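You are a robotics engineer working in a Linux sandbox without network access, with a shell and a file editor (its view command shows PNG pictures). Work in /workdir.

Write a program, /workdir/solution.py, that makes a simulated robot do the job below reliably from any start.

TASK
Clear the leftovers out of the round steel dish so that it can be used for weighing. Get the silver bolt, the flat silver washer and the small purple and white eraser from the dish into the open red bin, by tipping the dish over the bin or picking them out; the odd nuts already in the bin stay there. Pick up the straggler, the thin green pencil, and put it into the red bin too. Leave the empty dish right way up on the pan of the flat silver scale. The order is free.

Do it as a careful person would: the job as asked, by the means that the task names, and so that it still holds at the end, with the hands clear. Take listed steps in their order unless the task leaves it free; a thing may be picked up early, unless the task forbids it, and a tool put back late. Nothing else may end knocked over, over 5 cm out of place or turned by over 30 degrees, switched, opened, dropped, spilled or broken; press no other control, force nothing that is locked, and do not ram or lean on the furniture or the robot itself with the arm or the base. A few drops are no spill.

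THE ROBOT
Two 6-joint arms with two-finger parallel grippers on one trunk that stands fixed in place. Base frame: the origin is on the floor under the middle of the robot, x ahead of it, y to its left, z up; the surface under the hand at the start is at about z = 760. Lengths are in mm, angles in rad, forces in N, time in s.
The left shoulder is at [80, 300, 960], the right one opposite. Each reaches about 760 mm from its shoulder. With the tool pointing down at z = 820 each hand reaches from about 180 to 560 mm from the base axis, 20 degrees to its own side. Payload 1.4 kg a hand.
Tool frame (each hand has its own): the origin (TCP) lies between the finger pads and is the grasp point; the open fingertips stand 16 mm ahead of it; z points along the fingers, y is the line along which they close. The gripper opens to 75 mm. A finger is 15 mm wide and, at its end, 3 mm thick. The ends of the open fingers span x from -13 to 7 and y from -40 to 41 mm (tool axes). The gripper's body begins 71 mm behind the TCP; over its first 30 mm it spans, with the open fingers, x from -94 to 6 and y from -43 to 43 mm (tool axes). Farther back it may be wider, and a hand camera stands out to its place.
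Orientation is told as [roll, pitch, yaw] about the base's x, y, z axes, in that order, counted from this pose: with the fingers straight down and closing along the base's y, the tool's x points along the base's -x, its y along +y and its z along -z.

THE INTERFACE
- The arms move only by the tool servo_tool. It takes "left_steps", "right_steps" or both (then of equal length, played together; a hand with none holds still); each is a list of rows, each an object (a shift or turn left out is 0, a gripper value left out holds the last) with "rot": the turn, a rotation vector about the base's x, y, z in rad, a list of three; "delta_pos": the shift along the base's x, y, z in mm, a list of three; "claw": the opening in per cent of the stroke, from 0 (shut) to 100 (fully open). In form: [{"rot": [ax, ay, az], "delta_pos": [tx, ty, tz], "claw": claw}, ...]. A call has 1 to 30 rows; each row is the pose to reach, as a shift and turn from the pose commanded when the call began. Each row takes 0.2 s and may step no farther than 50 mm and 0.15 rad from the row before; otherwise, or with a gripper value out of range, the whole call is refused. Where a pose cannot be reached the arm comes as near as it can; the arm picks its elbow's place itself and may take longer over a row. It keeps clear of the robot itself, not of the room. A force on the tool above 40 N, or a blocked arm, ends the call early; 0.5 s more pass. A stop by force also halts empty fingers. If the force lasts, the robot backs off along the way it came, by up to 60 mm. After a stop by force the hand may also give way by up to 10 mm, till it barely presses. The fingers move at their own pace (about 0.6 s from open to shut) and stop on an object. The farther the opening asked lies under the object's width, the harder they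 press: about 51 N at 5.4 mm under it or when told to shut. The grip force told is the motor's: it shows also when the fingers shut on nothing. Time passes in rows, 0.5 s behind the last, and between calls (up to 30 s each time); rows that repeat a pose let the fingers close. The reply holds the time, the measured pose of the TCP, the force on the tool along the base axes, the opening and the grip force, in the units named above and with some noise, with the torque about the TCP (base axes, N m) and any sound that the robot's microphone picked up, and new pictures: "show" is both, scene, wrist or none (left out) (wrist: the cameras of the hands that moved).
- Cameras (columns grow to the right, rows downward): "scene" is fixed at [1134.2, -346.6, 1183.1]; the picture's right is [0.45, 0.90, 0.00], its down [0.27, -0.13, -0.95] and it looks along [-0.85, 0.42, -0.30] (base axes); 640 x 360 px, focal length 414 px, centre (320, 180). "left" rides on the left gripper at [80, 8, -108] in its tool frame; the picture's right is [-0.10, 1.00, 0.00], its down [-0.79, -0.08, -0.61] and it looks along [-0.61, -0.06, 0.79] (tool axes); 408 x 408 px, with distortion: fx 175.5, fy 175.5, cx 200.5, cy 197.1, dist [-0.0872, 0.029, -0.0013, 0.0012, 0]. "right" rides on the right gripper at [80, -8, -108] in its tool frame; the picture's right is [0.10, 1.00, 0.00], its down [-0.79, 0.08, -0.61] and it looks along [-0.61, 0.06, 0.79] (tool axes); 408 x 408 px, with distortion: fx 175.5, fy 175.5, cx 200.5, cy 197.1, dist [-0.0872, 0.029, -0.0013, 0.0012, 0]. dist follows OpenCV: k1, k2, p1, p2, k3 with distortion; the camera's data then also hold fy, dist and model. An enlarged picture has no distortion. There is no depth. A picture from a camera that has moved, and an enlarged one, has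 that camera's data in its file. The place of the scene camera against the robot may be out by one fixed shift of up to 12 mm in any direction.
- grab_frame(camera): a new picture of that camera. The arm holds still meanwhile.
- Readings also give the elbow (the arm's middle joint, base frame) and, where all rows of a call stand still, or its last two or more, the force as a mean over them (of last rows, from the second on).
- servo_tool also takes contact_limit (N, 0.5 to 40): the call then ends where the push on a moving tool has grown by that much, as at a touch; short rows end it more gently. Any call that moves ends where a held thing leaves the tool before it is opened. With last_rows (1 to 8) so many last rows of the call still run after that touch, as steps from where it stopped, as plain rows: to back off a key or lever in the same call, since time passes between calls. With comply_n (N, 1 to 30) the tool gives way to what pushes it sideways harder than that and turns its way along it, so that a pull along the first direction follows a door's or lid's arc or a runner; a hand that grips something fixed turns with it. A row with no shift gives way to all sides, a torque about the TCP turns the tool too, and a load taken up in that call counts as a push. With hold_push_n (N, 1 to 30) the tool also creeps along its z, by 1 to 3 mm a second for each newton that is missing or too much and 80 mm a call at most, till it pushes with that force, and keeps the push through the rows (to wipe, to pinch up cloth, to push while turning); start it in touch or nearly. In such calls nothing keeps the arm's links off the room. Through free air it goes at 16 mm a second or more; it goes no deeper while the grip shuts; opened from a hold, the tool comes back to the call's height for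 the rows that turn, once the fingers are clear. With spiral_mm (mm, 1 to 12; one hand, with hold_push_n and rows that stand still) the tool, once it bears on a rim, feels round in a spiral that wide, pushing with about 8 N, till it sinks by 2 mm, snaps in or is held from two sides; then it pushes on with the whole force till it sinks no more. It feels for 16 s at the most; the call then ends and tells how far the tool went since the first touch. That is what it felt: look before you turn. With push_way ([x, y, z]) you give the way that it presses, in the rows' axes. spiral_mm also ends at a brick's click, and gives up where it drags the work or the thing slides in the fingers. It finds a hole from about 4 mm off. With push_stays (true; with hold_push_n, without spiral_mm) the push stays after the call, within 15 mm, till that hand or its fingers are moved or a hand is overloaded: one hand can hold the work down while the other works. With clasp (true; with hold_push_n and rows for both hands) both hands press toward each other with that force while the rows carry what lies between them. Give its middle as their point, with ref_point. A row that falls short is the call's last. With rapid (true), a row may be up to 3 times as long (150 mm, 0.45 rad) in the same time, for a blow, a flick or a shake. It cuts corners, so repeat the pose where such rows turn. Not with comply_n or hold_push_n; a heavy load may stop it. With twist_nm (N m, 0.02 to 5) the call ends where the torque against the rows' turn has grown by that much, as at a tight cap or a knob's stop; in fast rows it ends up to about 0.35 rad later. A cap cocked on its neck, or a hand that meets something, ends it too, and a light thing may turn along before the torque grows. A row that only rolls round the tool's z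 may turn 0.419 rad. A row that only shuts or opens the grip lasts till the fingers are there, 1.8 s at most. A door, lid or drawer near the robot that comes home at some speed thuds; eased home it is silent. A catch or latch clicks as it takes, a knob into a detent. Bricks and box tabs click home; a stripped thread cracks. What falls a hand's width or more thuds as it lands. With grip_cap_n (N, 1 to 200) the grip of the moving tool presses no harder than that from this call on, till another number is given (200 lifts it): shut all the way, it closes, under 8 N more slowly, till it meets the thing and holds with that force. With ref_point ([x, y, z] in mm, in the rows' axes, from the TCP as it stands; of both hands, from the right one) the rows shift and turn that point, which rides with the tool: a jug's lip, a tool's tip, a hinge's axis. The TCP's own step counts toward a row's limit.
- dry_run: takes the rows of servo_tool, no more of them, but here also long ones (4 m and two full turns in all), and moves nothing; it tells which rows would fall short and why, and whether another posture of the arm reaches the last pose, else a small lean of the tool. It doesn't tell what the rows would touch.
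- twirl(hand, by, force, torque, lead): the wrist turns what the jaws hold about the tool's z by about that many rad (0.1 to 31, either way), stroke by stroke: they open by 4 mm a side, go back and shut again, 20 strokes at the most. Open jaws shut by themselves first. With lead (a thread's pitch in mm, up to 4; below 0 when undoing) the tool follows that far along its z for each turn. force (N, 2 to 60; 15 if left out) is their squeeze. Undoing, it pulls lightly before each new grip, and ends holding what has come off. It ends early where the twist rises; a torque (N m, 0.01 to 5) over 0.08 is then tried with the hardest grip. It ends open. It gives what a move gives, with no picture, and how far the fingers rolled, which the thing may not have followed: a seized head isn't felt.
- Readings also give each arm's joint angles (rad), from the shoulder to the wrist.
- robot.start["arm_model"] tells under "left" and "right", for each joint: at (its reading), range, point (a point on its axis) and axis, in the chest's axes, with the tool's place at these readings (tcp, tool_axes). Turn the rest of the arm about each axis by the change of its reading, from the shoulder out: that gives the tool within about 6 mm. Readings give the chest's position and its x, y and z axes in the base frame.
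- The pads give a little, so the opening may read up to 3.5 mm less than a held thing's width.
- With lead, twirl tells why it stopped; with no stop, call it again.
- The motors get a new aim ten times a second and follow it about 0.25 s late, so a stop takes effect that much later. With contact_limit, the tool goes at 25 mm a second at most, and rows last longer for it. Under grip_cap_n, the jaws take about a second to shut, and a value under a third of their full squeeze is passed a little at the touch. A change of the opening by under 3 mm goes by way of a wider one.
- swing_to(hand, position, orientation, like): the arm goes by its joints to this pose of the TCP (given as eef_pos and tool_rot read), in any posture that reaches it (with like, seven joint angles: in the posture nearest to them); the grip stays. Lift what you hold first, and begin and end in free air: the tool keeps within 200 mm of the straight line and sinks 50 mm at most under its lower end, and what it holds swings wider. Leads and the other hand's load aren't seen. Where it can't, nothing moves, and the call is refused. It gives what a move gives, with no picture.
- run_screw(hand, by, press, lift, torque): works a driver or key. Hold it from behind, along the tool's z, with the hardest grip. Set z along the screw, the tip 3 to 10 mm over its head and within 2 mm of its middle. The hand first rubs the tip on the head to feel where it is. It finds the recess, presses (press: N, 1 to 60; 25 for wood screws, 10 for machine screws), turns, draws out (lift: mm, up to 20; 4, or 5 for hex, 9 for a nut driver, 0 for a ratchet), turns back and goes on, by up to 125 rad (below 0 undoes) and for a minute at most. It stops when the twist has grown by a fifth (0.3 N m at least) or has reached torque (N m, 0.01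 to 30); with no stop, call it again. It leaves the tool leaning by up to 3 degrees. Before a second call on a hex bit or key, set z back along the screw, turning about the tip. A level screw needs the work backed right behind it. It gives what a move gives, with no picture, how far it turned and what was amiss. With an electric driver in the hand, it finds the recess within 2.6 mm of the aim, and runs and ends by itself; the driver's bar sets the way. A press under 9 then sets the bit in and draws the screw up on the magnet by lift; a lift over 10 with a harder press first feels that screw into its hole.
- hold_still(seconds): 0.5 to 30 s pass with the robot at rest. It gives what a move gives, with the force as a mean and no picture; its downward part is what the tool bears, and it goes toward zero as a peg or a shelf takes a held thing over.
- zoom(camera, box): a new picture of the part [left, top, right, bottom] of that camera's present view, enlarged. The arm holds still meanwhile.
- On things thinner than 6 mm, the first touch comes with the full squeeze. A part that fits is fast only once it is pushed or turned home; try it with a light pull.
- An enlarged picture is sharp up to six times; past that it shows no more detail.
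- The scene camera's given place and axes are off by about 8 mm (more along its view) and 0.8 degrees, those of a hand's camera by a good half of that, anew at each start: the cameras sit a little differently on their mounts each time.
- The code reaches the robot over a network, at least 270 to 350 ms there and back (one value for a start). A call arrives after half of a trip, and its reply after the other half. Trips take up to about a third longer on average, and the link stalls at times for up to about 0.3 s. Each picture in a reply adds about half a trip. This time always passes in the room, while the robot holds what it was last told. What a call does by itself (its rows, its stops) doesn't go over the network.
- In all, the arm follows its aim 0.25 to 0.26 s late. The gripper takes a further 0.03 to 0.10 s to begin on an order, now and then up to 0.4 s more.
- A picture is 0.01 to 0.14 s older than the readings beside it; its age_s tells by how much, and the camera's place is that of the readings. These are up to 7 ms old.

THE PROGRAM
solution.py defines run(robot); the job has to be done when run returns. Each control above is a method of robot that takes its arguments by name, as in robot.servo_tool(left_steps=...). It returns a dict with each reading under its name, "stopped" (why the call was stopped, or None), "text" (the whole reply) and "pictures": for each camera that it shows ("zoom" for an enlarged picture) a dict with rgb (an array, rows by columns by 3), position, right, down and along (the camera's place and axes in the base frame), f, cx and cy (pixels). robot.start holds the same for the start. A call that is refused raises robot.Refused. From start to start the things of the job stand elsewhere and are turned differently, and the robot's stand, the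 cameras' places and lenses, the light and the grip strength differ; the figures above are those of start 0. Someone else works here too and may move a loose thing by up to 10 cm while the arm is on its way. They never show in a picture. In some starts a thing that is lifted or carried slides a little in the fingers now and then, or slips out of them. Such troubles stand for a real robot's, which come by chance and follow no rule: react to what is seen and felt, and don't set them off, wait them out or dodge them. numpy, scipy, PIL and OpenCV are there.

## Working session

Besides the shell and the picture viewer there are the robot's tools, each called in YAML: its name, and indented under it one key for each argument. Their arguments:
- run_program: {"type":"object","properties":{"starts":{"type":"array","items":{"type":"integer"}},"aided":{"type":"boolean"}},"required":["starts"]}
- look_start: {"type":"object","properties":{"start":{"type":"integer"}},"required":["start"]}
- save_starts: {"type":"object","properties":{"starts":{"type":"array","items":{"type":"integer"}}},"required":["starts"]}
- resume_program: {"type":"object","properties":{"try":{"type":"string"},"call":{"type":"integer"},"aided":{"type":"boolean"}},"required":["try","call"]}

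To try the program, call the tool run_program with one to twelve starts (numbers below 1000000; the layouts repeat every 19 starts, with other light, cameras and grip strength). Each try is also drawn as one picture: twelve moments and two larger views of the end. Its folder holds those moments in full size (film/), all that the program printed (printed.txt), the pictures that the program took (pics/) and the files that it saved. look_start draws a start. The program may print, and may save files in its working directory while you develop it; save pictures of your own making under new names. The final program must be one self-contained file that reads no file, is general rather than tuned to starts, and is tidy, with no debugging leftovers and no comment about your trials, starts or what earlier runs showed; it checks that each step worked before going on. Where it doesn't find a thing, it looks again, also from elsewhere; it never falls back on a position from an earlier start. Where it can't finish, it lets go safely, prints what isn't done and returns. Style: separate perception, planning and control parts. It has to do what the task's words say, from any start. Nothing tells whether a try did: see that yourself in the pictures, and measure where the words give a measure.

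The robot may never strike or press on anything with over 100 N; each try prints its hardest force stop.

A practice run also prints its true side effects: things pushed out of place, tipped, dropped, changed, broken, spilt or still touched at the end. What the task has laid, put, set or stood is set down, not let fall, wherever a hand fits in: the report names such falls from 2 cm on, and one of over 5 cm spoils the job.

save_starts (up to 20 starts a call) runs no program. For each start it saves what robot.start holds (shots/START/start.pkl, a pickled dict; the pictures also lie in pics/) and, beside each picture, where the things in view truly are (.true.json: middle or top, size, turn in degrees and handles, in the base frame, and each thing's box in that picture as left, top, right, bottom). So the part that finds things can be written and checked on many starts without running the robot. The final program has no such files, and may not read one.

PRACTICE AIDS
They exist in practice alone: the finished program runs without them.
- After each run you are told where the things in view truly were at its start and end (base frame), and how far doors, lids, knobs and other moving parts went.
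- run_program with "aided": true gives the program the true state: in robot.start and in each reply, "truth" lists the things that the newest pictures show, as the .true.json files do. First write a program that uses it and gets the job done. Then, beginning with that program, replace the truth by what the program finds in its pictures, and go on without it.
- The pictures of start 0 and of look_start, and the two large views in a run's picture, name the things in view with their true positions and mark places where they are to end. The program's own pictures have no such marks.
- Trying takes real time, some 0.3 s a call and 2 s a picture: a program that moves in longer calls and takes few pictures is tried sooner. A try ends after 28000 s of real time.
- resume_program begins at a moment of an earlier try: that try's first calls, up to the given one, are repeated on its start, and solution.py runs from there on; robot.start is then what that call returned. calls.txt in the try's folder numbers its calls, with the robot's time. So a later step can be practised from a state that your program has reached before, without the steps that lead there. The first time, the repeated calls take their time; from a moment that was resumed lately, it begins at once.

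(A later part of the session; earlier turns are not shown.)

View /workdir/v/m0.png

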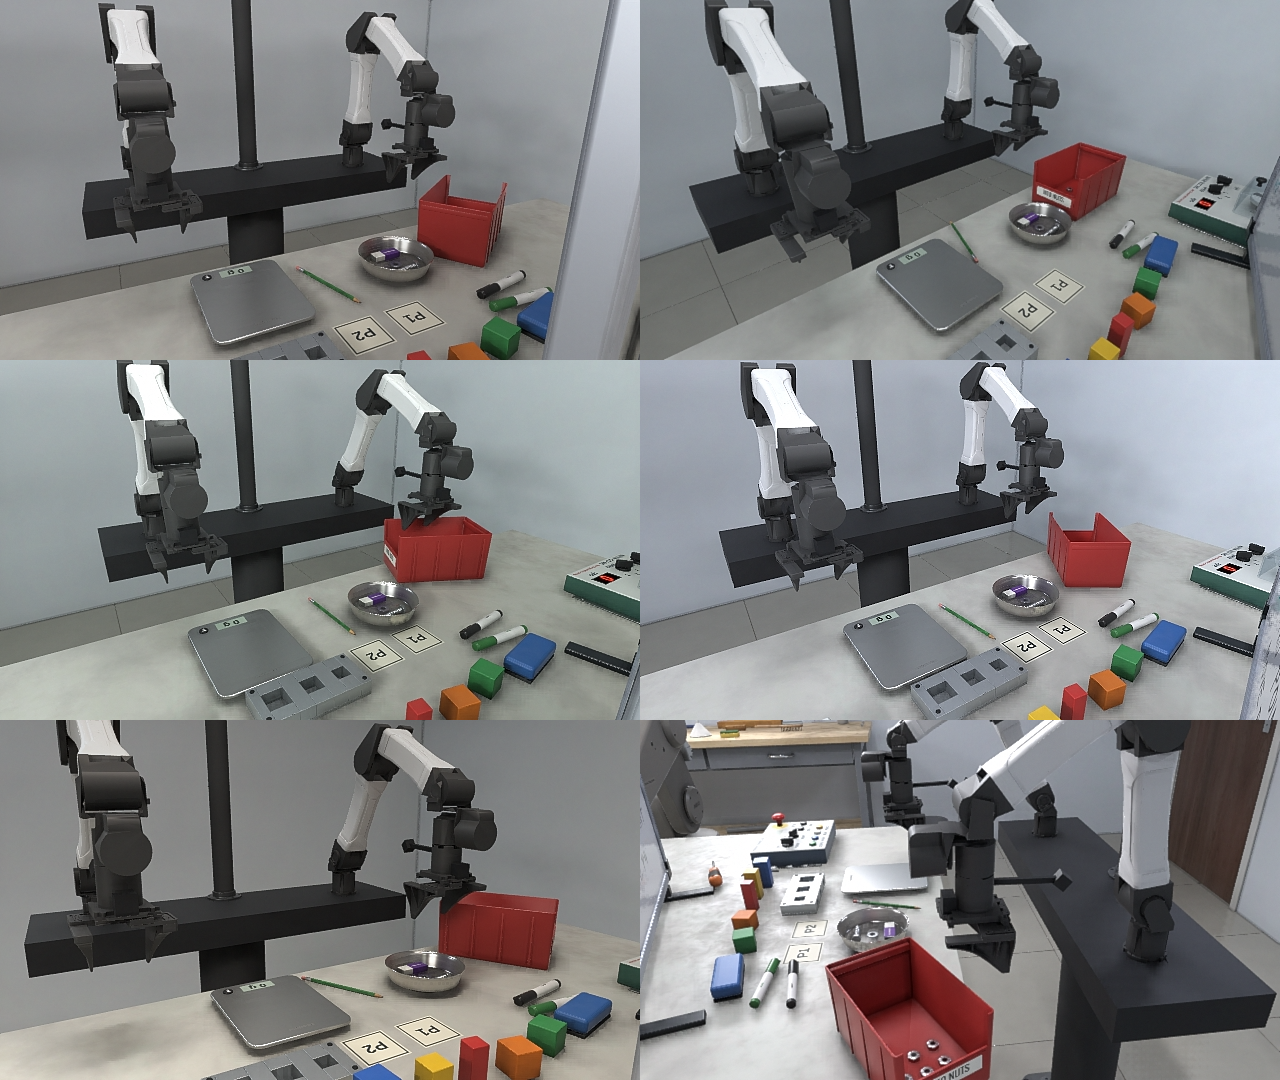

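View /workdir/v/m1.png

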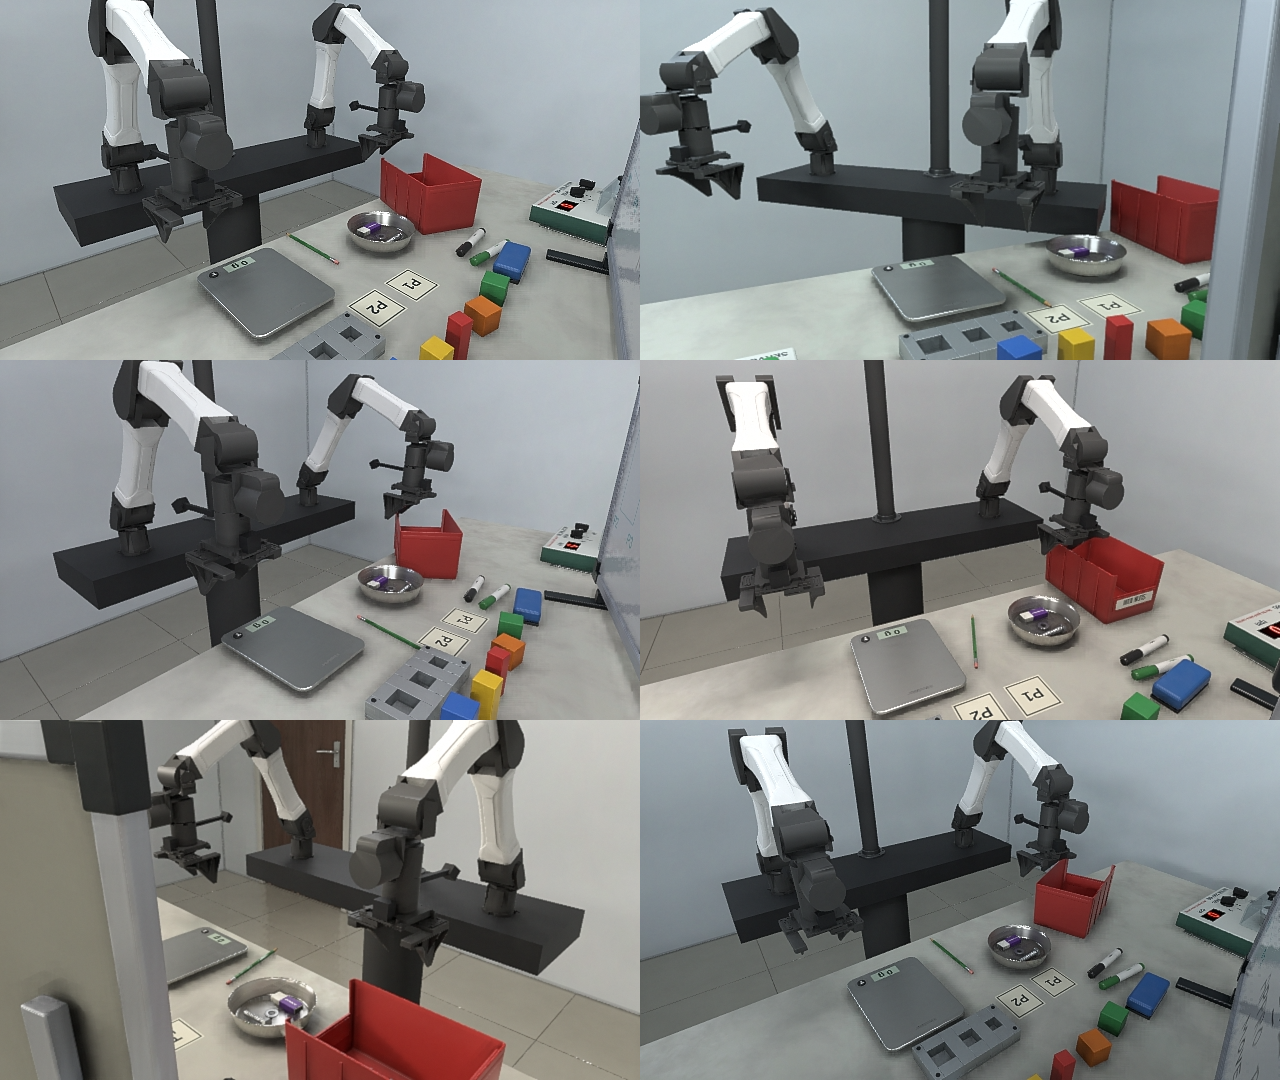

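View /workdir/v/m2.png

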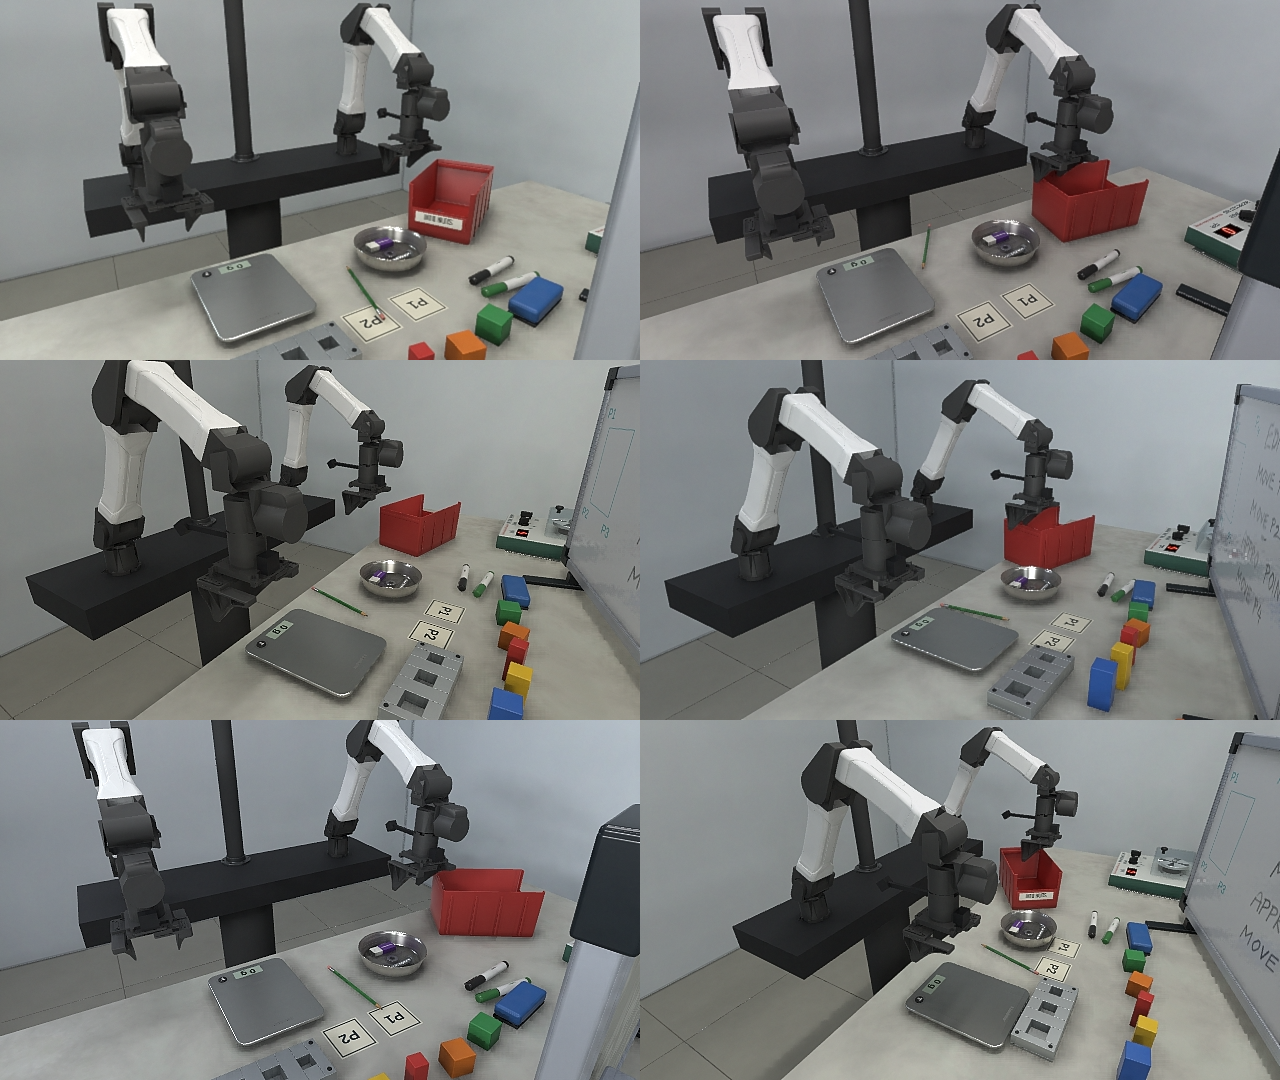

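```bash
cd /workdir; cat > tr.py <<'E'
import json,pickle,sys,glob
def truth(i):
    d={}
    out=[]
    for c in ('scene','left','right'):
        for t in json.load(open(f'shots/{i}/pics/000_{c}.true.json'))['things']:
            k=(t['name'],tuple(t.get('centre',t.get('top'))))
            if k not in d: d[k]=t
    return list(d.values())
def start(i): return pickle.load(open(f'shots/{i}/start.pkl','rb'))
if __name__=='__main__':
  for i in map(int,sys.argv[1:]):
    s=start(i)
    print('==',i,s['left_eef_pos'],s['right_eef_pos'],s['chest position'],s['pictures']['scene']['position'],s['pictures']['scene']['f'])
    for t in truth(i):
        if t['name'] in('park button','console power switch','kitchen scale tare button'): continue
        print('  ',t['name'],[int(x) for x in t.get('centre',t.get('top'))],[int(x) for x in t.get('size',[])],t.get('yaw'),t.get('tilt') or '',t.get('foot_top_z',''))
E
python3 tr.py 0 1 2 3 4 5 6 7 8 9 10 11 12 13 14 15 16 17 18
```

```text
== 0 [305.0, 299.6, 885.3] [397.9, -301.2, 884.6] [0.1, -0.0, 960.0] [1134.2 -346.6 1183.1] 414.5
   bolt [555, 126, 783] [58, 20, 17] -90.0  [774.0, 791.0]
   parts bin [475, 352, 822] [150, 235, 125] -147.0  [760.0, 885.0]
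   eraser [487, 126, 780] [62, 22, 12] -90.0  [774.0, 786.0]
   washer [523, 126, 775] [24, 24, 3] -90.0  [774.0, 777.0]
   pencil [509, -26, 764] [172, 8, 8] 16.0  [760.0, 768.0]
   steel parts dish [520, 126, 781] [150, 146, 42] -90.0  [760.0, 802.0]
   kitchen scale pan [518, -174, 778] [146, 140] -90.0  
   kitchen scale [500, -174, 769] [170, 220, 18] -90.0  [760.0, 778.0]
   marker pen [665, 266, 769] [135, 20, 18] -82.0  [760.0, 778.0]
   marker pen [715, 256, 769] [135, 20, 18] -94.0  [760.0, 778.0]
   square peg [815, -199, 797] [36, 36, 75] -85.0  [760.0, 835.0]
== 1 [302.5, 298.0, 887.7] [397.3, -301.3, 884.4] [0.1, -0.1, 959.9] [ 941.2 -473.4 1280.5] 365.0
   bolt [555, 180, 783] [58, 20, 17] -90.0  [774.0, 791.0]
   parts bin [483, 402, 822] [150, 235, 125] 1.0  [760.0, 885.0]
   eraser [487, 180, 780] [62, 22, 12] -90.0  [774.0, 786.0]
   washer [523, 180, 775] [24, 24, 3] -90.0  [774.0, 777.0]
   pencil [426, 14, 764] [172, 8, 8] 159.0  [760.0, 768.0]
   steel parts dish [520, 180, 781] [150, 146, 42] -90.0  [760.0, 802.0]
   kitchen scale pan [518, -120, 778] [146, 140] -90.0  
   kitchen scale [500, -120, 769] [170, 220, 18] -90.0  [760.0, 778.0]
   marker pen [665, 320, 769] [135, 20, 18] -82.0  [760.0, 778.0]
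   marker pen [715, 310, 769] [135, 20, 18] -94.0  [760.0, 778.0]
== 2 [397.6, 299.7, 884.6] [394.0, -300.6, 884.3] [-0.0, 0.1, 960.0] [1134.3 -449.9 1212.3] 396.4
   bolt [594, 60, 783] [58, 20, 17] -90.0  [774.0, 791.0]
   parts bin [448, 322, 822] [150, 235, 125] -25.0  [760.0, 885.0]
   eraser [526, 60, 780] [62, 22, 12] -90.0  [774.0, 786.0]
   washer [562, 60, 775] [24, 24, 3] -90.0  [774.0, 777.0]
   pencil [509, -41, 764] [172, 8, 8] 2.0  [760.0, 768.0]
   steel parts dish [559, 60, 781] [150, 146, 42] -90.0  [760.0, 802.0]
   kitchen scale pan [557, -240, 778] [146, 140] -90.0  
   nut [422, 269, 768] [19, 16, 8] 118.0  [764.0, 772.0]
   nut [439, 305, 768] [19, 16, 8] 95.0  [764.0, 772.0]
   nut [453, 260, 768] [19, 16, 8] 113.0  [764.0, 772.0]
   nut [473, 294, 768] [19, 16, 8] 113.0  [764.0, 772.0]
   kitchen scale [539, -240, 769] [170, 220, 18] -90.0  [760.0, 778.0]
   marker pen [704, 200, 769] [135, 20, 18] -82.0  [760.0, 778.0]
   marker pen [754, 190, 769] [135, 20, 18] -94.0  [760.0, 778.0]
== 3 [304.5, 300.5, 890.1] [397.3, -301.5, 884.4] [0.1, -0.0, 960.0] [1093.5 -446.  1228.4] 389.8
   bolt [586, 110, 783] [58, 20, 17] -90.0  [774.0, 791.0]
   parts bin [492, 378, 822] [150, 235, 125] -125.0  [760.0, 885.0]
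   eraser [518, 110, 780] [62, 22, 12] -90.0  [774.0, 786.0]
   washer [554, 110, 775] [24, 24, 3] -90.0  [774.0, 777.0]
   pencil [529, -41, 764] [172, 8, 8] 8.0  [760.0, 768.0]
   steel parts dish [551, 110, 781] [150, 146, 42] -90.0  [760.0, 802.0]
   kitchen scale pan [549, -190, 778] [146, 140] -90.0  
   kitchen scale [531, -190, 769] [170, 220, 18] -90.0  [760.0, 778.0]
   servo button [708, -400, 814] [] None  
   marker pen [696, 250, 769] [135, 20, 18] -82.0  [760.0, 778.0]
   joint selector [775, -478, 821] [] None  
== 4 [398.0, 297.7, 884.8] [397.0, -297.6, 884.2] [0.0, 0.1, 960.0] [1104.2 -347.  1126.4] 462.6
   bolt [505, 228, 783] [58, 20, 17] -90.0  [774.0, 791.0]
   parts bin [411, 496, 822] [150, 235, 125] 122.0  [760.0, 885.0]
   eraser [437, 228, 780] [62, 22, 12] -90.0  [774.0, 786.0]
   washer [473, 228, 775] [24, 24, 3] -90.0  [774.0, 777.0]
   pencil [411, 75, 764] [172, 8, 8] 29.0  [760.0, 768.0]
   steel parts dish [470, 228, 781] [150, 146, 42] -90.0  [760.0, 802.0]
   kitchen scale pan [468, -72, 778] [146, 140] -90.0  
   nut [428, 505, 768] [19, 16, 8] -118.0  [764.0, 772.0]
   marker pen [615, 368, 769] [135, 20, 18] -82.0  [760.0, 778.0]
   kitchen scale [450, -72, 769] [170, 220, 18] -90.0  [760.0, 778.0]
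   nut [406, 533, 768] [19, 16, 8] -101.0  [764.0, 772.0]
   nut [462, 526, 768] [19, 16, 8] -96.0  [764.0, 772.0]
   nut [441, 551, 768] [19, 16, 8] -100.0  [764.0, 772.0]
   marker pen [665, 358, 769] [135, 20, 18] -94.0  [760.0, 778.0]
   board eraser [715, 343, 776] [112, 50, 32] -78.0  [760.0, 792.0]
== 5 [305.4, 302.3, 884.9] [397.4, -299.5, 884.5] [-0.1, 0.1, 959.9] [ 443.6  963.3 1323.3] 494.5
   bolt [555, 33, 783] [58, 20, 17] -90.0  [774.0, 791.0]
   parts bin [459, 374, 822] [150, 235, 125] -153.0  [760.0, 885.0]
   eraser [487, 33, 780] [62, 22, 12] -90.0  [774.0, 786.0]
   washer [523, 33, 775] [24, 24, 3] -90.0  [774.0, 777.0]
   pencil [497, -125, 764] [172, 8, 8] 159.0  [760.0, 768.0]
   steel parts dish [520, 33, 781] [150, 146, 42] -90.0  [760.0, 802.0]
   kitchen scale pan [518, -267, 778] [146, 140] -90.0  
   kitchen scale [500, -267, 769] [170, 220, 18] -90.0  [760.0, 778.0]
   nut [422, 372, 768] [19, 16, 8] -16.0  [764.0, 772.0]
   nut [407, 409, 768] [19, 16, 8] -15.0  [764.0, 772.0]
   nut [452, 392, 768] [19, 16, 8] -33.0  [764.0, 772.0]
   nut [434, 427, 768] [19, 16, 8] -11.0  [764.0, 772.0]
   nut [464, 437, 768] [19, 16, 8] -17.0  [764.0, 772.0]
   servo button [708, -450, 814] [] None  
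   upright button [708, -501, 814] [] None  
== 6 [307.1, 302.1, 885.2] [397.0, -300.4, 884.4] [0.0, 0.0, 960.0] [1012.4 -531.5 1198.5] 384.7
   bolt [555, 89, 783] [58, 20, 17] -90.0  [774.0, 791.0]
   parts bin [493, 298, 822] [150, 235, 125] -114.0  [760.0, 885.0]
   eraser [487, 89, 780] [62, 22, 12] -90.0  [774.0, 786.0]
   washer [523, 89, 775] [24, 24, 3] -90.0  [774.0, 777.0]
   pencil [439, -48, 764] [172, 8, 8] -179.0  [760.0, 768.0]
   steel parts dish [520, 89, 781] [150, 146, 42] -90.0  [760.0, 802.0]
   kitchen scale pan [518, -211, 778] [146, 140] -90.0  
   nut [431, 291, 768] [19, 16, 8] 24.0  [764.0, 772.0]
   kitchen scale [500, -211, 769] [170, 220, 18] -90.0  [760.0, 778.0]
   nut [440, 323, 768] [19, 16, 8] 29.0  [764.0, 772.0]
   nut [457, 350, 768] [19, 16, 8] 23.0  [764.0, 772.0]
   nut [465, 273, 768] [19, 16, 8] 24.0  [764.0, 772.0]
   nut [476, 307, 768] [19, 16, 8] 7.0  [764.0, 772.0]
   nut [488, 338, 768] [19, 16, 8] -7.0  [764.0, 772.0]
   nut [527, 319, 768] [19, 16, 8] -11.0  [764.0, 772.0]
== 7 [396.8, 302.4, 885.4] [398.4, -302.1, 884.7] [0.0, 0.0, 960.1] [1169.8  508.9 1133.1] 494.5
   bolt [269, 445, 783] [58, 20, 17] -45.0  [774.0, 791.0]
   parts bin [30, 577, 822] [150, 235, 125] -49.0  [760.0, 885.0]
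   eraser [221, 397, 780] [62, 22, 12] -45.0  [774.0, 786.0]
   washer [247, 422, 775] [24, 24, 3] -45.0  [774.0, 777.0]
   pencil [377, 326, 764] [172, 8, 8] 48.0  [760.0, 768.0]
   steel parts dish [245, 420, 781] [150, 146, 42] -45.0  [760.0, 802.0]
   kitchen scale pan [455, 206, 778] [146, 140] -45.0  
   kitchen scale [443, 194, 769] [170, 220, 18] -45.0  [760.0, 778.0]
   square peg [584, 498, 797] [24, 24, 75] -54.0  [760.0, 835.0]
   wooden cube [510, 558, 780] [40, 40, 40] -56.0  [760.0, 800.0]
   square peg [639, 454, 797] [30, 30, 75] -47.0  [760.0, 835.0]
   square peg [683, 399, 797] [36, 36, 75] -40.0  [760.0, 835.0]
   wooden cube [436, 604, 780] [40, 40, 40] -31.0  [760.0, 800.0]
   marker pen [248, 622, 769] [135, 20, 18] -37.0  [760.0, 778.0]
   marker pen [291, 650, 769] [135, 20, 18] -49.0  [760.0, 778.0]
== 8 [399.3, 298.2, 888.1] [399.0, -299.8, 884.8] [-0.0, -0.1, 959.9] [ 951.9 -651.7 1180.9] 388.5
   bolt [571, 60, 783] [58, 20, 17] -90.0  [774.0, 791.0]
   parts bin [501, 291, 822] [150, 235, 125] -147.0  [760.0, 885.0]
   eraser [503, 60, 780] [62, 22, 12] -90.0  [774.0, 786.0]
   washer [539, 60, 775] [24, 24, 3] -90.0  [774.0, 777.0]
   pencil [628, -86, 764] [172, 8, 8] -8.0  [760.0, 768.0]
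   steel parts dish [536, 60, 781] [150, 146, 42] -90.0  [760.0, 802.0]
   kitchen scale pan [534, -240, 778] [146, 140] -90.0  
   nut [470, 341, 768] [19, 16, 8] -4.0  [764.0, 772.0]
   nut [492, 308, 768] [19, 16, 8] -26.0  [764.0, 772.0]
   nut [499, 354, 768] [19, 16, 8] -10.0  [764.0, 772.0]
   nut [518, 327, 768] [19, 16, 8] -40.0  [764.0, 772.0]
   kitchen scale [516, -240, 769] [170, 220, 18] -90.0  [760.0, 778.0]
   nut [541, 290, 768] [19, 16, 8] -44.0  [764.0, 772.0]
   marker pen [681, 200, 769] [135, 20, 18] -82.0  [760.0, 778.0]
   marker pen [731, 190, 769] [135, 20, 18] -94.0  [760.0, 778.0]
== 9 [398.0, 300.7, 886.1] [397.4, -299.9, 885.4] [0.1, -0.1, 960.0] [1095.5 -276.1 1273.5] 395.5
   bolt [555, 182, 783] [58, 20, 17] -90.0  [774.0, 791.0]
   parts bin [450, 391, 822] [150, 235, 125] 89.0  [760.0, 885.0]
   eraser [487, 182, 780] [62, 22, 12] -90.0  [774.0, 786.0]
   washer [523, 182, 775] [24, 24, 3] -90.0  [774.0, 777.0]
   pencil [488, 35, 764] [172, 8, 8] 156.0  [760.0, 768.0]
   steel parts dish [520, 182, 781] [150, 146, 42] -90.0  [760.0, 802.0]
   kitchen scale pan [518, -118, 778] [146, 140] -90.0  
   nut [427, 358, 768] [19, 16, 8] -168.0  [764.0, 772.0]
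   nut [470, 356, 768] [19, 16, 8] -164.0  [764.0, 772.0]
   nut [469, 389, 768] [19, 16, 8] -151.0  [764.0, 772.0]
   nut [503, 357, 768] [19, 16, 8] -134.0  [764.0, 772.0]
   nut [466, 425, 768] [19, 16, 8] -133.0  [764.0, 772.0]
   nut [505, 421, 768] [19, 16, 8] -133.0  [764.0, 772.0]
   kitchen scale [500, -118, 769] [170, 220, 18] -90.0  [760.0, 778.0]
   marker pen [665, 322, 769] [135, 20, 18] -82.0  [760.0, 778.0]
== 10 [396.8, 297.2, 885.7] [397.9, -298.3, 884.5] [-0.1, -0.0, 960.2] [1036.2  703.8 1260.4] 494.5
   bolt [605, 144, 783] [58, 20, 17] -90.0  [774.0, 791.0]
   parts bin [601, 406, 822] [150, 235, 125] 2.0  [760.0, 885.0]
   eraser [537, 144, 780] [62, 22, 12] -90.0  [774.0, 786.0]
   washer [573, 144, 775] [24, 24, 3] -90.0  [774.0, 777.0]
   pencil [472, -27, 764] [172, 8, 8] -166.0  [760.0, 768.0]
   steel parts dish [570, 144, 781] [150, 146, 42] -90.0  [760.0, 802.0]
   kitchen scale pan [568, -156, 778] [146, 140] -90.0  
   kitchen scale [550, -156, 769] [170, 220, 18] -90.0  [760.0, 778.0]
   marker pen [715, 284, 769] [135, 20, 18] -82.0  [760.0, 778.0]
   marker pen [765, 274, 769] [135, 20, 18] -94.0  [760.0, 778.0]
   board eraser [815, 259, 776] [112, 50, 32] -78.0  [760.0, 792.0]
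== 11 [397.3, 299.1, 885.7] [398.0, -299.0, 884.6] [0.0, 0.1, 959.9] [1062.2 -424.1 1324.8] 370.2
   bolt [586, 110, 783] [58, 20, 17] -90.0  [774.0, 791.0]
   parts bin [492, 376, 822] [150, 235, 125] -158.0  [760.0, 885.0]
   eraser [518, 110, 780] [62, 22, 12] -90.0  [774.0, 786.0]
   washer [554, 110, 775] [24, 24, 3] -90.0  [774.0, 777.0]
   pencil [457, -25, 764] [172, 8, 8] -177.0  [760.0, 768.0]
   steel parts dish [551, 110, 781] [150, 146, 42] -90.0  [760.0, 802.0]
   kitchen scale pan [549, -190, 778] [146, 140] -90.0  
   kitchen scale [531, -190, 769] [170, 220, 18] -90.0  [760.0, 778.0]
   marker pen [696, 250, 769] [135, 20, 18] -82.0  [760.0, 778.0]
   marker pen [746, 240, 769] [135, 20, 18] -94.0  [760.0, 778.0]
   board eraser [816, 225, 776] [112, 50, 32] -78.0  [760.0, 792.0]
== 12 [306.2, 300.6, 884.6] [397.5, -302.7, 884.1] [-0.1, -0.0, 959.9] [1122.9 -389.2 1219.2] 410.6
   bolt [555, 111, 783] [58, 20, 17] -90.0  [774.0, 791.0]
   parts bin [445, 364, 822] [150, 235, 125] 30.0  [760.0, 885.0]
   eraser [487, 111, 780] [62, 22, 12] -90.0  [774.0, 786.0]
   washer [523, 111, 775] [24, 24, 3] -90.0  [774.0, 777.0]
   pencil [589, -2, 764] [172, 8, 8] 168.0  [760.0, 768.0]
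   steel parts dish [520, 111, 781] [150, 146, 42] -90.0  [760.0, 802.0]
   kitchen scale pan [518, -189, 778] [146, 140] -90.0  
   kitchen scale [500, -189, 769] [170, 220, 18] -90.0  [760.0, 778.0]
   marker pen [665, 251, 769] [135, 20, 18] -82.0  [760.0, 778.0]
   marker pen [715, 241, 769] [135, 20, 18] -94.0  [760.0, 778.0]
   square peg [815, -214, 797] [36, 36, 75] -85.0  [760.0, 835.0]
   joint selector [775, -528, 821] [] None  
== 13 [397.3, 297.6, 885.9] [397.7, -300.7, 884.5] [0.1, -0.2, 960.0] [1044.2 -347.5 1286.5] 386.8
   bolt [505, 115, 783] [58, 20, 17] -90.0  [774.0, 791.0]
   parts bin [459, 378, 822] [150, 235, 125] 171.0  [760.0, 885.0]
   eraser [437, 115, 780] [62, 22, 12] -90.0  [774.0, 786.0]
   washer [473, 115, 775] [24, 24, 3] -90.0  [774.0, 777.0]
   pencil [357, -24, 764] [172, 8, 8] -32.0  [760.0, 768.0]
   steel parts dish [470, 115, 781] [150, 146, 42] -90.0  [760.0, 802.0]
   kitchen scale pan [468, -185, 778] [146, 140] -90.0  
   nut [488, 350, 768] [19, 16, 8] -86.0  [764.0, 772.0]
   nut [464, 397, 768] [19, 16, 8] -69.0  [764.0, 772.0]
   kitchen scale [450, -185, 769] [170, 220, 18] -90.0  [760.0, 778.0]
   nut [496, 393, 768] [19, 16, 8] -82.0  [764.0, 772.0]
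   nut [470, 436, 768] [19, 16, 8] -47.0  [764.0, 772.0]
   nut [500, 426, 768] [19, 16, 8] -53.0  [764.0, 772.0]
   marker pen [615, 255, 769] [135, 20, 18] -82.0  [760.0, 778.0]
   marker pen [665, 245, 769] [135, 20, 18] -94.0  [760.0, 778.0]
== 14 [306.3, 300.1, 885.1] [396.9, -303.1, 884.2] [-0.1, 0.0, 960.1] [ 807.2 -672.2 1211.5] 364.0
   bolt [555, 92, 783] [58, 20, 17] -90.0  [774.0, 791.0]
   parts bin [477, 434, 822] [150, 235, 125] 166.0  [760.0, 885.0]
   eraser [487, 92, 780] [62, 22, 12] -90.0  [774.0, 786.0]
   washer [523, 92, 775] [24, 24, 3] -90.0  [774.0, 777.0]
   pencil [444, -33, 764] [172, 8, 8] -13.0  [760.0, 768.0]
   steel parts dish [520, 92, 781] [150, 146, 42] -90.0  [760.0, 802.0]
   kitchen scale pan [518, -208, 778] [146, 140] -90.0  
   kitchen scale [500, -208, 769] [170, 220, 18] -90.0  [760.0, 778.0]
   marker pen [665, 232, 769] [135, 20, 18] -82.0  [760.0, 778.0]
   square peg [815, -233, 797] [36, 36, 75] -85.0  [760.0, 835.0]
   marker pen [715, 222, 769] [135, 20, 18] -94.0  [760.0, 778.0]
== 15 [398.1, 299.7, 886.9] [399.3, -299.6, 885.6] [-0.0, 0.1, 959.9] [1021.1 -889.3 1301.9] 494.5
   bolt [555, 146, 783] [58, 20, 17] -90.0  [774.0, 791.0]
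   parts bin [449, 403, 822] [150, 235, 125] 163.0  [760.0, 885.0]
   eraser [487, 146, 780] [62, 22, 12] -90.0  [774.0, 786.0]
   washer [523, 146, 775] [24, 24, 3] -90.0  [774.0, 777.0]
   pencil [461, -25, 764] [172, 8, 8] 8.0  [760.0, 768.0]
   steel parts dish [520, 146, 781] [150, 146, 42] -90.0  [760.0, 802.0]
   kitchen scale pan [518, -154, 778] [146, 140] -90.0  
   nut [474, 371, 768] [19, 16, 8] -94.0  [764.0, 772.0]
   nut [421, 427, 768] [19, 16, 8] -59.0  [764.0, 772.0]
   nut [456, 421, 768] [19, 16, 8] -77.0  [764.0, 772.0]
   nut [488, 413, 768] [19, 16, 8] -90.0  [764.0, 772.0]
   nut [435, 464, 768] [19, 16, 8] -59.0  [764.0, 772.0]
   kitchen scale [500, -154, 769] [170, 220, 18] -90.0  [760.0, 778.0]
   nut [468, 459, 768] [19, 16, 8] -54.0  [764.0, 772.0]
   nut [496, 445, 768] [19, 16, 8] -60.0  [764.0, 772.0]
== 16 [397.8, 297.6, 885.7] [396.6, -301.3, 884.4] [0.1, -0.0, 960.0] [1132.7 -338.2 1298.6] 414.7
   bolt [555, 164, 783] [58, 20, 17] -90.0  [774.0, 791.0]
   parts bin [484, 479, 822] [150, 235, 125] 147.0  [760.0, 885.0]
   eraser [487, 164, 780] [62, 22, 12] -90.0  [774.0, 786.0]
   washer [523, 164, 775] [24, 24, 3] -90.0  [774.0, 777.0]
   pencil [550, 42, 764] [172, 8, 8] 6.0  [760.0, 768.0]
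   steel parts dish [520, 164, 781] [150, 146, 42] -90.0  [760.0, 802.0]
   kitchen scale pan [518, -136, 778] [146, 140] -90.0  
   kitchen scale [500, -136, 769] [170, 220, 18] -90.0  [760.0, 778.0]
   nut [524, 478, 768] [19, 16, 8] -106.0  [764.0, 772.0]
   nut [496, 495, 768] [19, 16, 8] -93.0  [764.0, 772.0]
   nut [541, 506, 768] [19, 16, 8] -76.0  [764.0, 772.0]
   nut [517, 527, 768] [19, 16, 8] -70.0  [764.0, 772.0]
   nut [488, 542, 768] [19, 16, 8] -75.0  [764.0, 772.0]
   marker pen [665, 304, 769] [135, 20, 18] -82.0  [760.0, 778.0]
   marker pen [715, 294, 769] [135, 20, 18] -94.0  [760.0, 778.0]
== 17 [397.0, 301.5, 885.3] [398.4, -299.4, 884.4] [-0.0, -0.0, 960.0] [ 747.7 -750.2 1305.5] 343.3
   bolt [549, 10, 783] [58, 20, 17] -90.0  [774.0, 791.0]
   parts bin [416, 260, 822] [150, 235, 125] 34.0  [760.0, 885.0]
   eraser [481, 10, 780] [62, 22, 12] -90.0  [774.0, 786.0]
   washer [517, 10, 775] [24, 24, 3] -90.0  [774.0, 777.0]
   pencil [509, -108, 764] [172, 8, 8] 166.0  [760.0, 768.0]
   steel parts dish [514, 10, 781] [150, 146, 42] -90.0  [760.0, 802.0]
   kitchen scale pan [512, -290, 778] [146, 140] -90.0  
   nut [376, 260, 768] [19, 16, 8] 137.0  [764.0, 772.0]
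   nut [426, 243, 768] [19, 16, 8] 155.0  [764.0, 772.0]
   nut [453, 267, 768] [19, 16, 8] 172.0  [764.0, 772.0]
   nut [399, 224, 768] [19, 16, 8] 141.0  [764.0, 772.0]
   kitchen scale [494, -290, 769] [170, 220, 18] -90.0  [760.0, 778.0]
   nut [472, 233, 768] [19, 16, 8] 172.0  [764.0, 772.0]
   nut [448, 211, 768] [19, 16, 8] 177.0  [764.0, 772.0]
   nut [419, 197, 768] [19, 16, 8] 171.0  [764.0, 772.0]
== 18 [308.3, 300.3, 884.8] [397.0, -302.9, 884.2] [0.0, -0.0, 960.0] [ 994.8 -433.  1277.6] 369.5
   bolt [555, 168, 783] [58, 20, 17] -90.0  [774.0, 791.0]
   parts bin [480, 447, 822] [150, 235, 125] 4.0  [760.0, 885.0]
   eraser [487, 168, 780] [62, 22, 12] -90.0  [774.0, 786.0]
   washer [523, 168, 775] [24, 24, 3] -90.0  [774.0, 777.0]
   pencil [432, 24, 764] [172, 8, 8] -28.0  [760.0, 768.0]
   steel parts dish [520, 168, 781] [150, 146, 42] -90.0  [760.0, 802.0]
   kitchen scale pan [518, -132, 778] [146, 140] -90.0  
   kitchen scale [500, -132, 769] [170, 220, 18] -90.0  [760.0, 778.0]
   marker pen [665, 308, 769] [135, 20, 18] -82.0  [760.0, 778.0]
   marker pen [715, 298, 769] [135, 20, 18] -94.0  [760.0, 778.0]
```

```bash
cd /workdir; python3 -c "
import pickle, numpy as np, cv2
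from tr import *
ims=[]
for i in (2,4,7,9,10,5):
    s=start(i)
    ims.append(np.vstack([s['pictures']['left']['rgb'],s['pictures']['right']['rgb']]))
cv2.imwrite('v/a.png',np.hstack(ims[:4])[:,:,::-1])
ims=[]
for i in (5,10,7,9):
    s=start(i); t=[t for t in json.load(open(f'shots/{i}/pics/000_scene.true.json'))['things'] if t['name']=='steel parts dish'][0]['box']
    cx,cy=(t[0]+t[2])//2,(t[1]+t[3])//2
    cy=min(cy,315)
    ims.append(cv2.resize(s['pictures']['scene']['rgb'][cy-45:cy+45,cx-60:cx+60],None,fx=6,fy=6,interpolation=cv2.INTER_CUBIC))
cv2.imwrite('v/b.png',np.vstack([np.hstack(ims[:2]),np.hstack(ims[2:])])[:,:,::-1])
"
```

```text
(no output)
```

View /workdir/v/a.png

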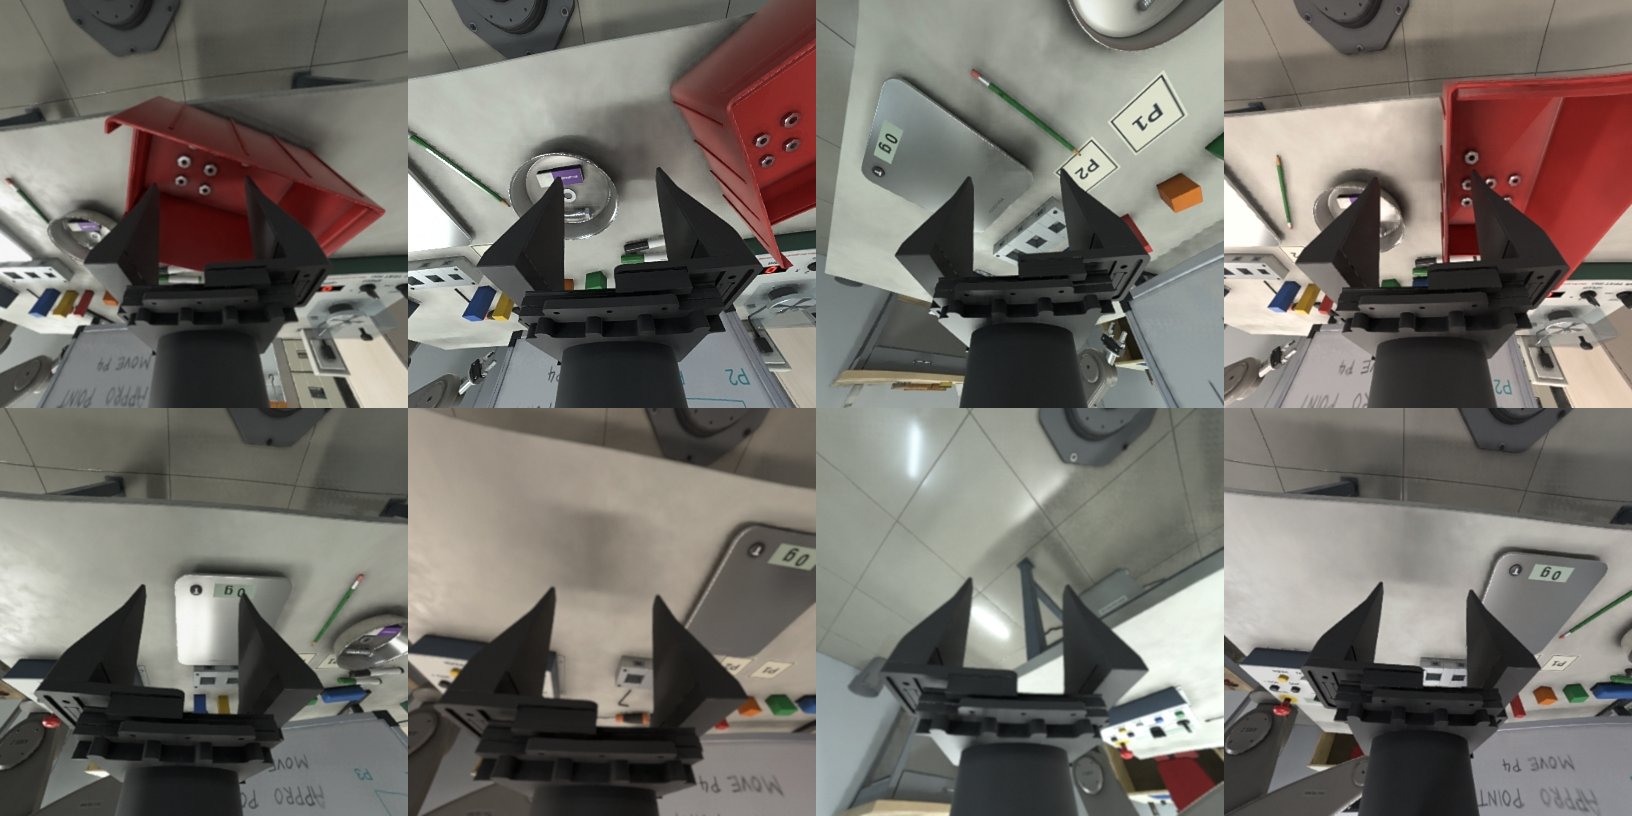

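View /workdir/v/b.png

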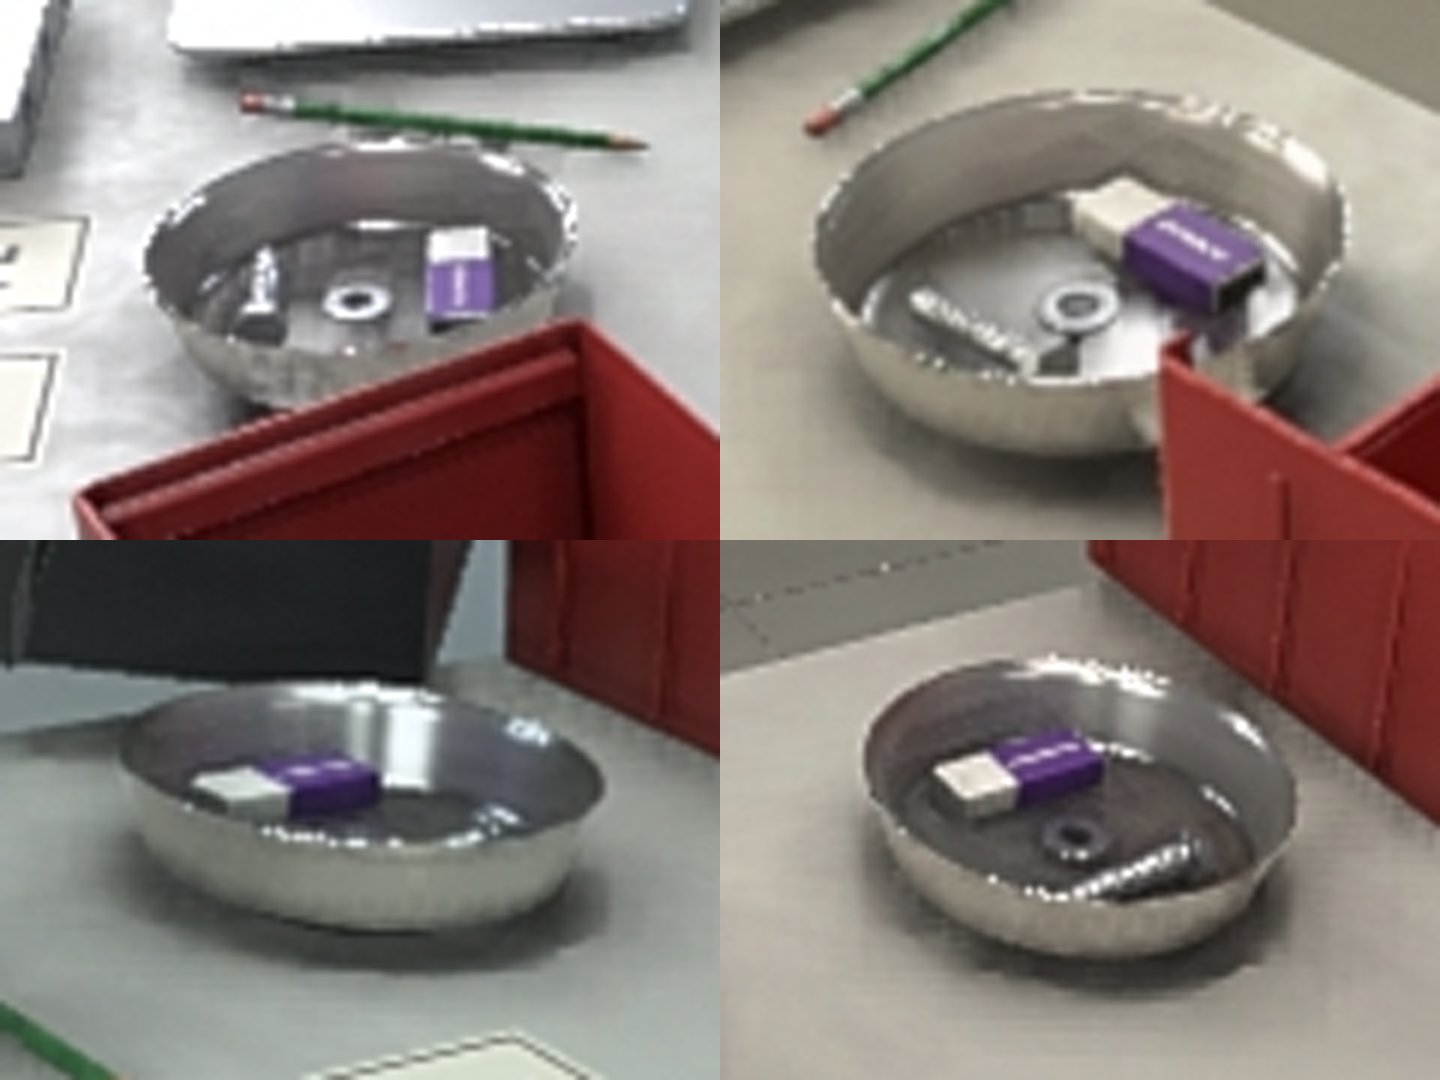

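```bash
cd /workdir; python3 -c "
from tr import *
import numpy as np
for i in range(19):
    s=start(i); p=s['pictures']
    print(i,[ (p[c]['f'],p[c]['cx'],p[c]['cy'],p[c]['rgb'].shape[:2],list(map(float,p[c].get('dist',[])))) for c in ('left',)],p['right']['f'],p['scene']['rgb'].shape,p['scene'].get('dist'))
from scipy.spatial.transform import Rotation as Ro
B=np.diag([-1.,1,-1])
for i in range(19):
    s=start(i)
    for h in ('left','right'):
        R=Ro.from_euler('xyz',s[h+'_tool_rot']).as_matrix()@B
        p=s['pictures'][h]
        print(i,h,np.round(R.T@(p['position']-s[h+'_eef_pos']),1),np.round(R.T@p['along'],3),np.round(R.T@p['right'],3))
" | head -40
```

```text
0 [(175.5, 200.5, 197.1, (408, 408), [-0.0872, 0.029, -0.0013, 0.0012, 0.0])] 175.5 (360, 640, 3) None
1 [(175.5, 200.5, 197.1, (408, 408), [-0.0872, 0.029, -0.0013, 0.0012, 0.0])] 175.5 (360, 640, 3) None
2 [(175.5, 200.5, 197.1, (408, 408), [-0.0872, 0.029, -0.0013, 0.0012, 0.0])] 175.5 (360, 640, 3) None
3 [(175.5, 200.5, 197.1, (408, 408), [-0.0872, 0.029, -0.0013, 0.0012, 0.0])] 175.5 (360, 640, 3) None
4 [(175.5, 200.5, 197.1, (408, 408), [-0.0872, 0.029, -0.0013, 0.0012, 0.0])] 175.5 (360, 640, 3) None
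5 [(175.5, 200.5, 197.1, (408, 408), [-0.0872, 0.029, -0.0013, 0.0012, 0.0])] 175.5 (360, 640, 3) None
6 [(175.5, 200.5, 197.1, (408, 408), [-0.0872, 0.029, -0.0013, 0.0012, 0.0])] 175.5 (360, 640, 3) None
7 [(175.5, 200.5, 197.1, (408, 408), [-0.0872, 0.029, -0.0013, 0.0012, 0.0])] 175.5 (360, 640, 3) None
8 [(175.5, 200.5, 197.1, (408, 408), [-0.0872, 0.029, -0.0013, 0.0012, 0.0])] 175.5 (360, 640, 3) None
9 [(175.5, 200.5, 197.1, (408, 408), [-0.0872, 0.029, -0.0013, 0.0012, 0.0])] 175.5 (360, 640, 3) None
10 [(175.5, 200.5, 197.1, (408, 408), [-0.0872, 0.029, -0.0013, 0.0012, 0.0])] 175.5 (360, 640, 3) None
11 [(175.5, 200.5, 197.1, (408, 408), [-0.0872, 0.029, -0.0013, 0.0012, 0.0])] 175.5 (360, 640, 3) None
12 [(175.5, 200.5, 197.1, (408, 408), [-0.0872, 0.029, -0.0013, 0.0012, 0.0])] 175.5 (360, 640, 3) None
13 [(175.5, 200.5, 197.1, (408, 408), [-0.0872, 0.029, -0.0013, 0.0012, 0.0])] 175.5 (360, 640, 3) None
14 [(175.5, 200.5, 197.1, (408, 408), [-0.0872, 0.029, -0.0013, 0.0012, 0.0])] 175.5 (360, 640, 3) None
15 [(175.5, 200.5, 197.1, (408, 408), [-0.0872, 0.029, -0.0013, 0.0012, 0.0])] 175.5 (360, 640, 3) None
16 [(175.5, 200.5, 197.1, (408, 408), [-0.0872, 0.029, -0.0013, 0.0012, 0.0])] 175.5 (360, 640, 3) None
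17 [(175.5, 200.5, 197.1, (408, 408), [-0.0872, 0.029, -0.0013, 0.0012, 0.0])] 175.5 (360, 640, 3) None
18 [(175.5, 200.5, 197.1, (408, 408), [-0.0872, 0.029, -0.0013, 0.0012, 0.0])] 175.5 (360, 640, 3) None
0 left [  80.1    7.3 -107.4] [-0.609 -0.058  0.791] [-0.098  0.995 -0.002]
0 right [  79.6   -7.2 -107.6] [-0.609  0.062  0.791] [ 0.098  0.995 -0.003]
1 left [  80.4    8.4 -107.4] [-0.609 -0.059  0.791] [-0.097  0.995 -0.   ]
1 right [  79.7   -8.5 -108. ] [-0.609  0.058  0.791] [0.096 0.995 0.   ]
2 left [  80.     8.8 -107.6] [-0.608 -0.059  0.791] [-0.098  0.995 -0.001]
2 right [  80.3   -8.5 -107.6] [-0.609  0.059  0.791] [ 0.096  0.995 -0.001]
3 left [  78.9    7.1 -107.6] [-0.609 -0.06   0.791] [-0.098  0.995 -0.001]
3 right [  80.    -6.7 -107.6] [-0.609  0.06   0.791] [ 0.097  0.995 -0.   ]
4 left [  80.3    6.8 -107.5] [-0.609 -0.061  0.791] [-0.099  0.995  0.001]
4 right [  78.8   -7.2 -107.4] [-0.608  0.059  0.792] [0.097 0.995 0.   ]
5 left [  80.7    7.1 -107.5] [-0.609 -0.061  0.791] [-0.099  0.995  0.   ]
5 right [  79.    -7.8 -107.4] [-0.61   0.057  0.791] [0.095 0.996 0.002]
6 left [  79.3    8.5 -107.3] [-0.609 -0.058  0.791] [-0.095  0.995 -0.   ]
6 right [  81.    -8.  -107.4] [-0.609  0.06   0.791] [0.099 0.995 0.001]
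7 left [  80.5    7.6 -107.4] [-0.61 -0.06  0.79] [-0.099  0.995 -0.   ]
7 right [  79.1   -8.  -107.6] [-0.609  0.058  0.791] [0.096 0.995 0.001]
8 left [  80.5    6.9 -107.5] [-0.609 -0.06   0.791] [-0.097  0.995  0.001]
8 right [  78.9   -7.8 -107.5] [-0.608  0.059  0.792] [0.099 0.995 0.002]
9 left [  79.9    8.5 -107.5] [-0.61  -0.059  0.79 ] [-0.097  0.995 -0.001]
9 right [  80.    -8.4 -107.5] [-0.61   0.058  0.79 ] [0.097 0.995 0.002]
10 left [  79.6    6.7 -107.8] [-0.61  -0.058  0.79 ] [-0.096  0.995 -0.001]
```

look_start:
  start: 7

```text
time: 0.0
left_eef_pos: [396.8, 302.4, 885.4]
left_tool_rot: [0.007, 0.0, 0.0]
left_force: [-0.4, -0.5, 0.7]
left_wrist_torque: [0.01, -0.01, -0.03]
left_grip_width: 75.0
left_grasp_force: 0.0
left_joint angles: [-0.003, 0.466, 0.0, 1.627, 1.049, 1.578, -0.003]
left_elbow: [195.9, 300.1, 1197.3]
right_eef_pos: [398.4, -302.1, 884.7]
right_tool_rot: [-0.005, -0.005, 0.002]
right_force: [0.2, 0.4, -0.2]
right_wrist_torque: [-0.05, -0.03, -0.01]
right_grip_width: 75.0
right_grasp_force: 0.1
right_joint angles: [-0.003, 0.468, 0.0, 1.627, 1.044, 1.576, -0.005]
right_elbow: [200.8, -302.1, 1194.8]
chest position: [0.0, 0.0, 960.1]
chest axes: [[1.0, 0.0, 0.0], [0.0, 1.0, 0.0], [0.0, 0.0, 1.0]]
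pictures: runs/002_start7/pics/000_scene.png, runs/002_start7/pics/000_right.png, runs/002_start7/pics/000_left.png
```

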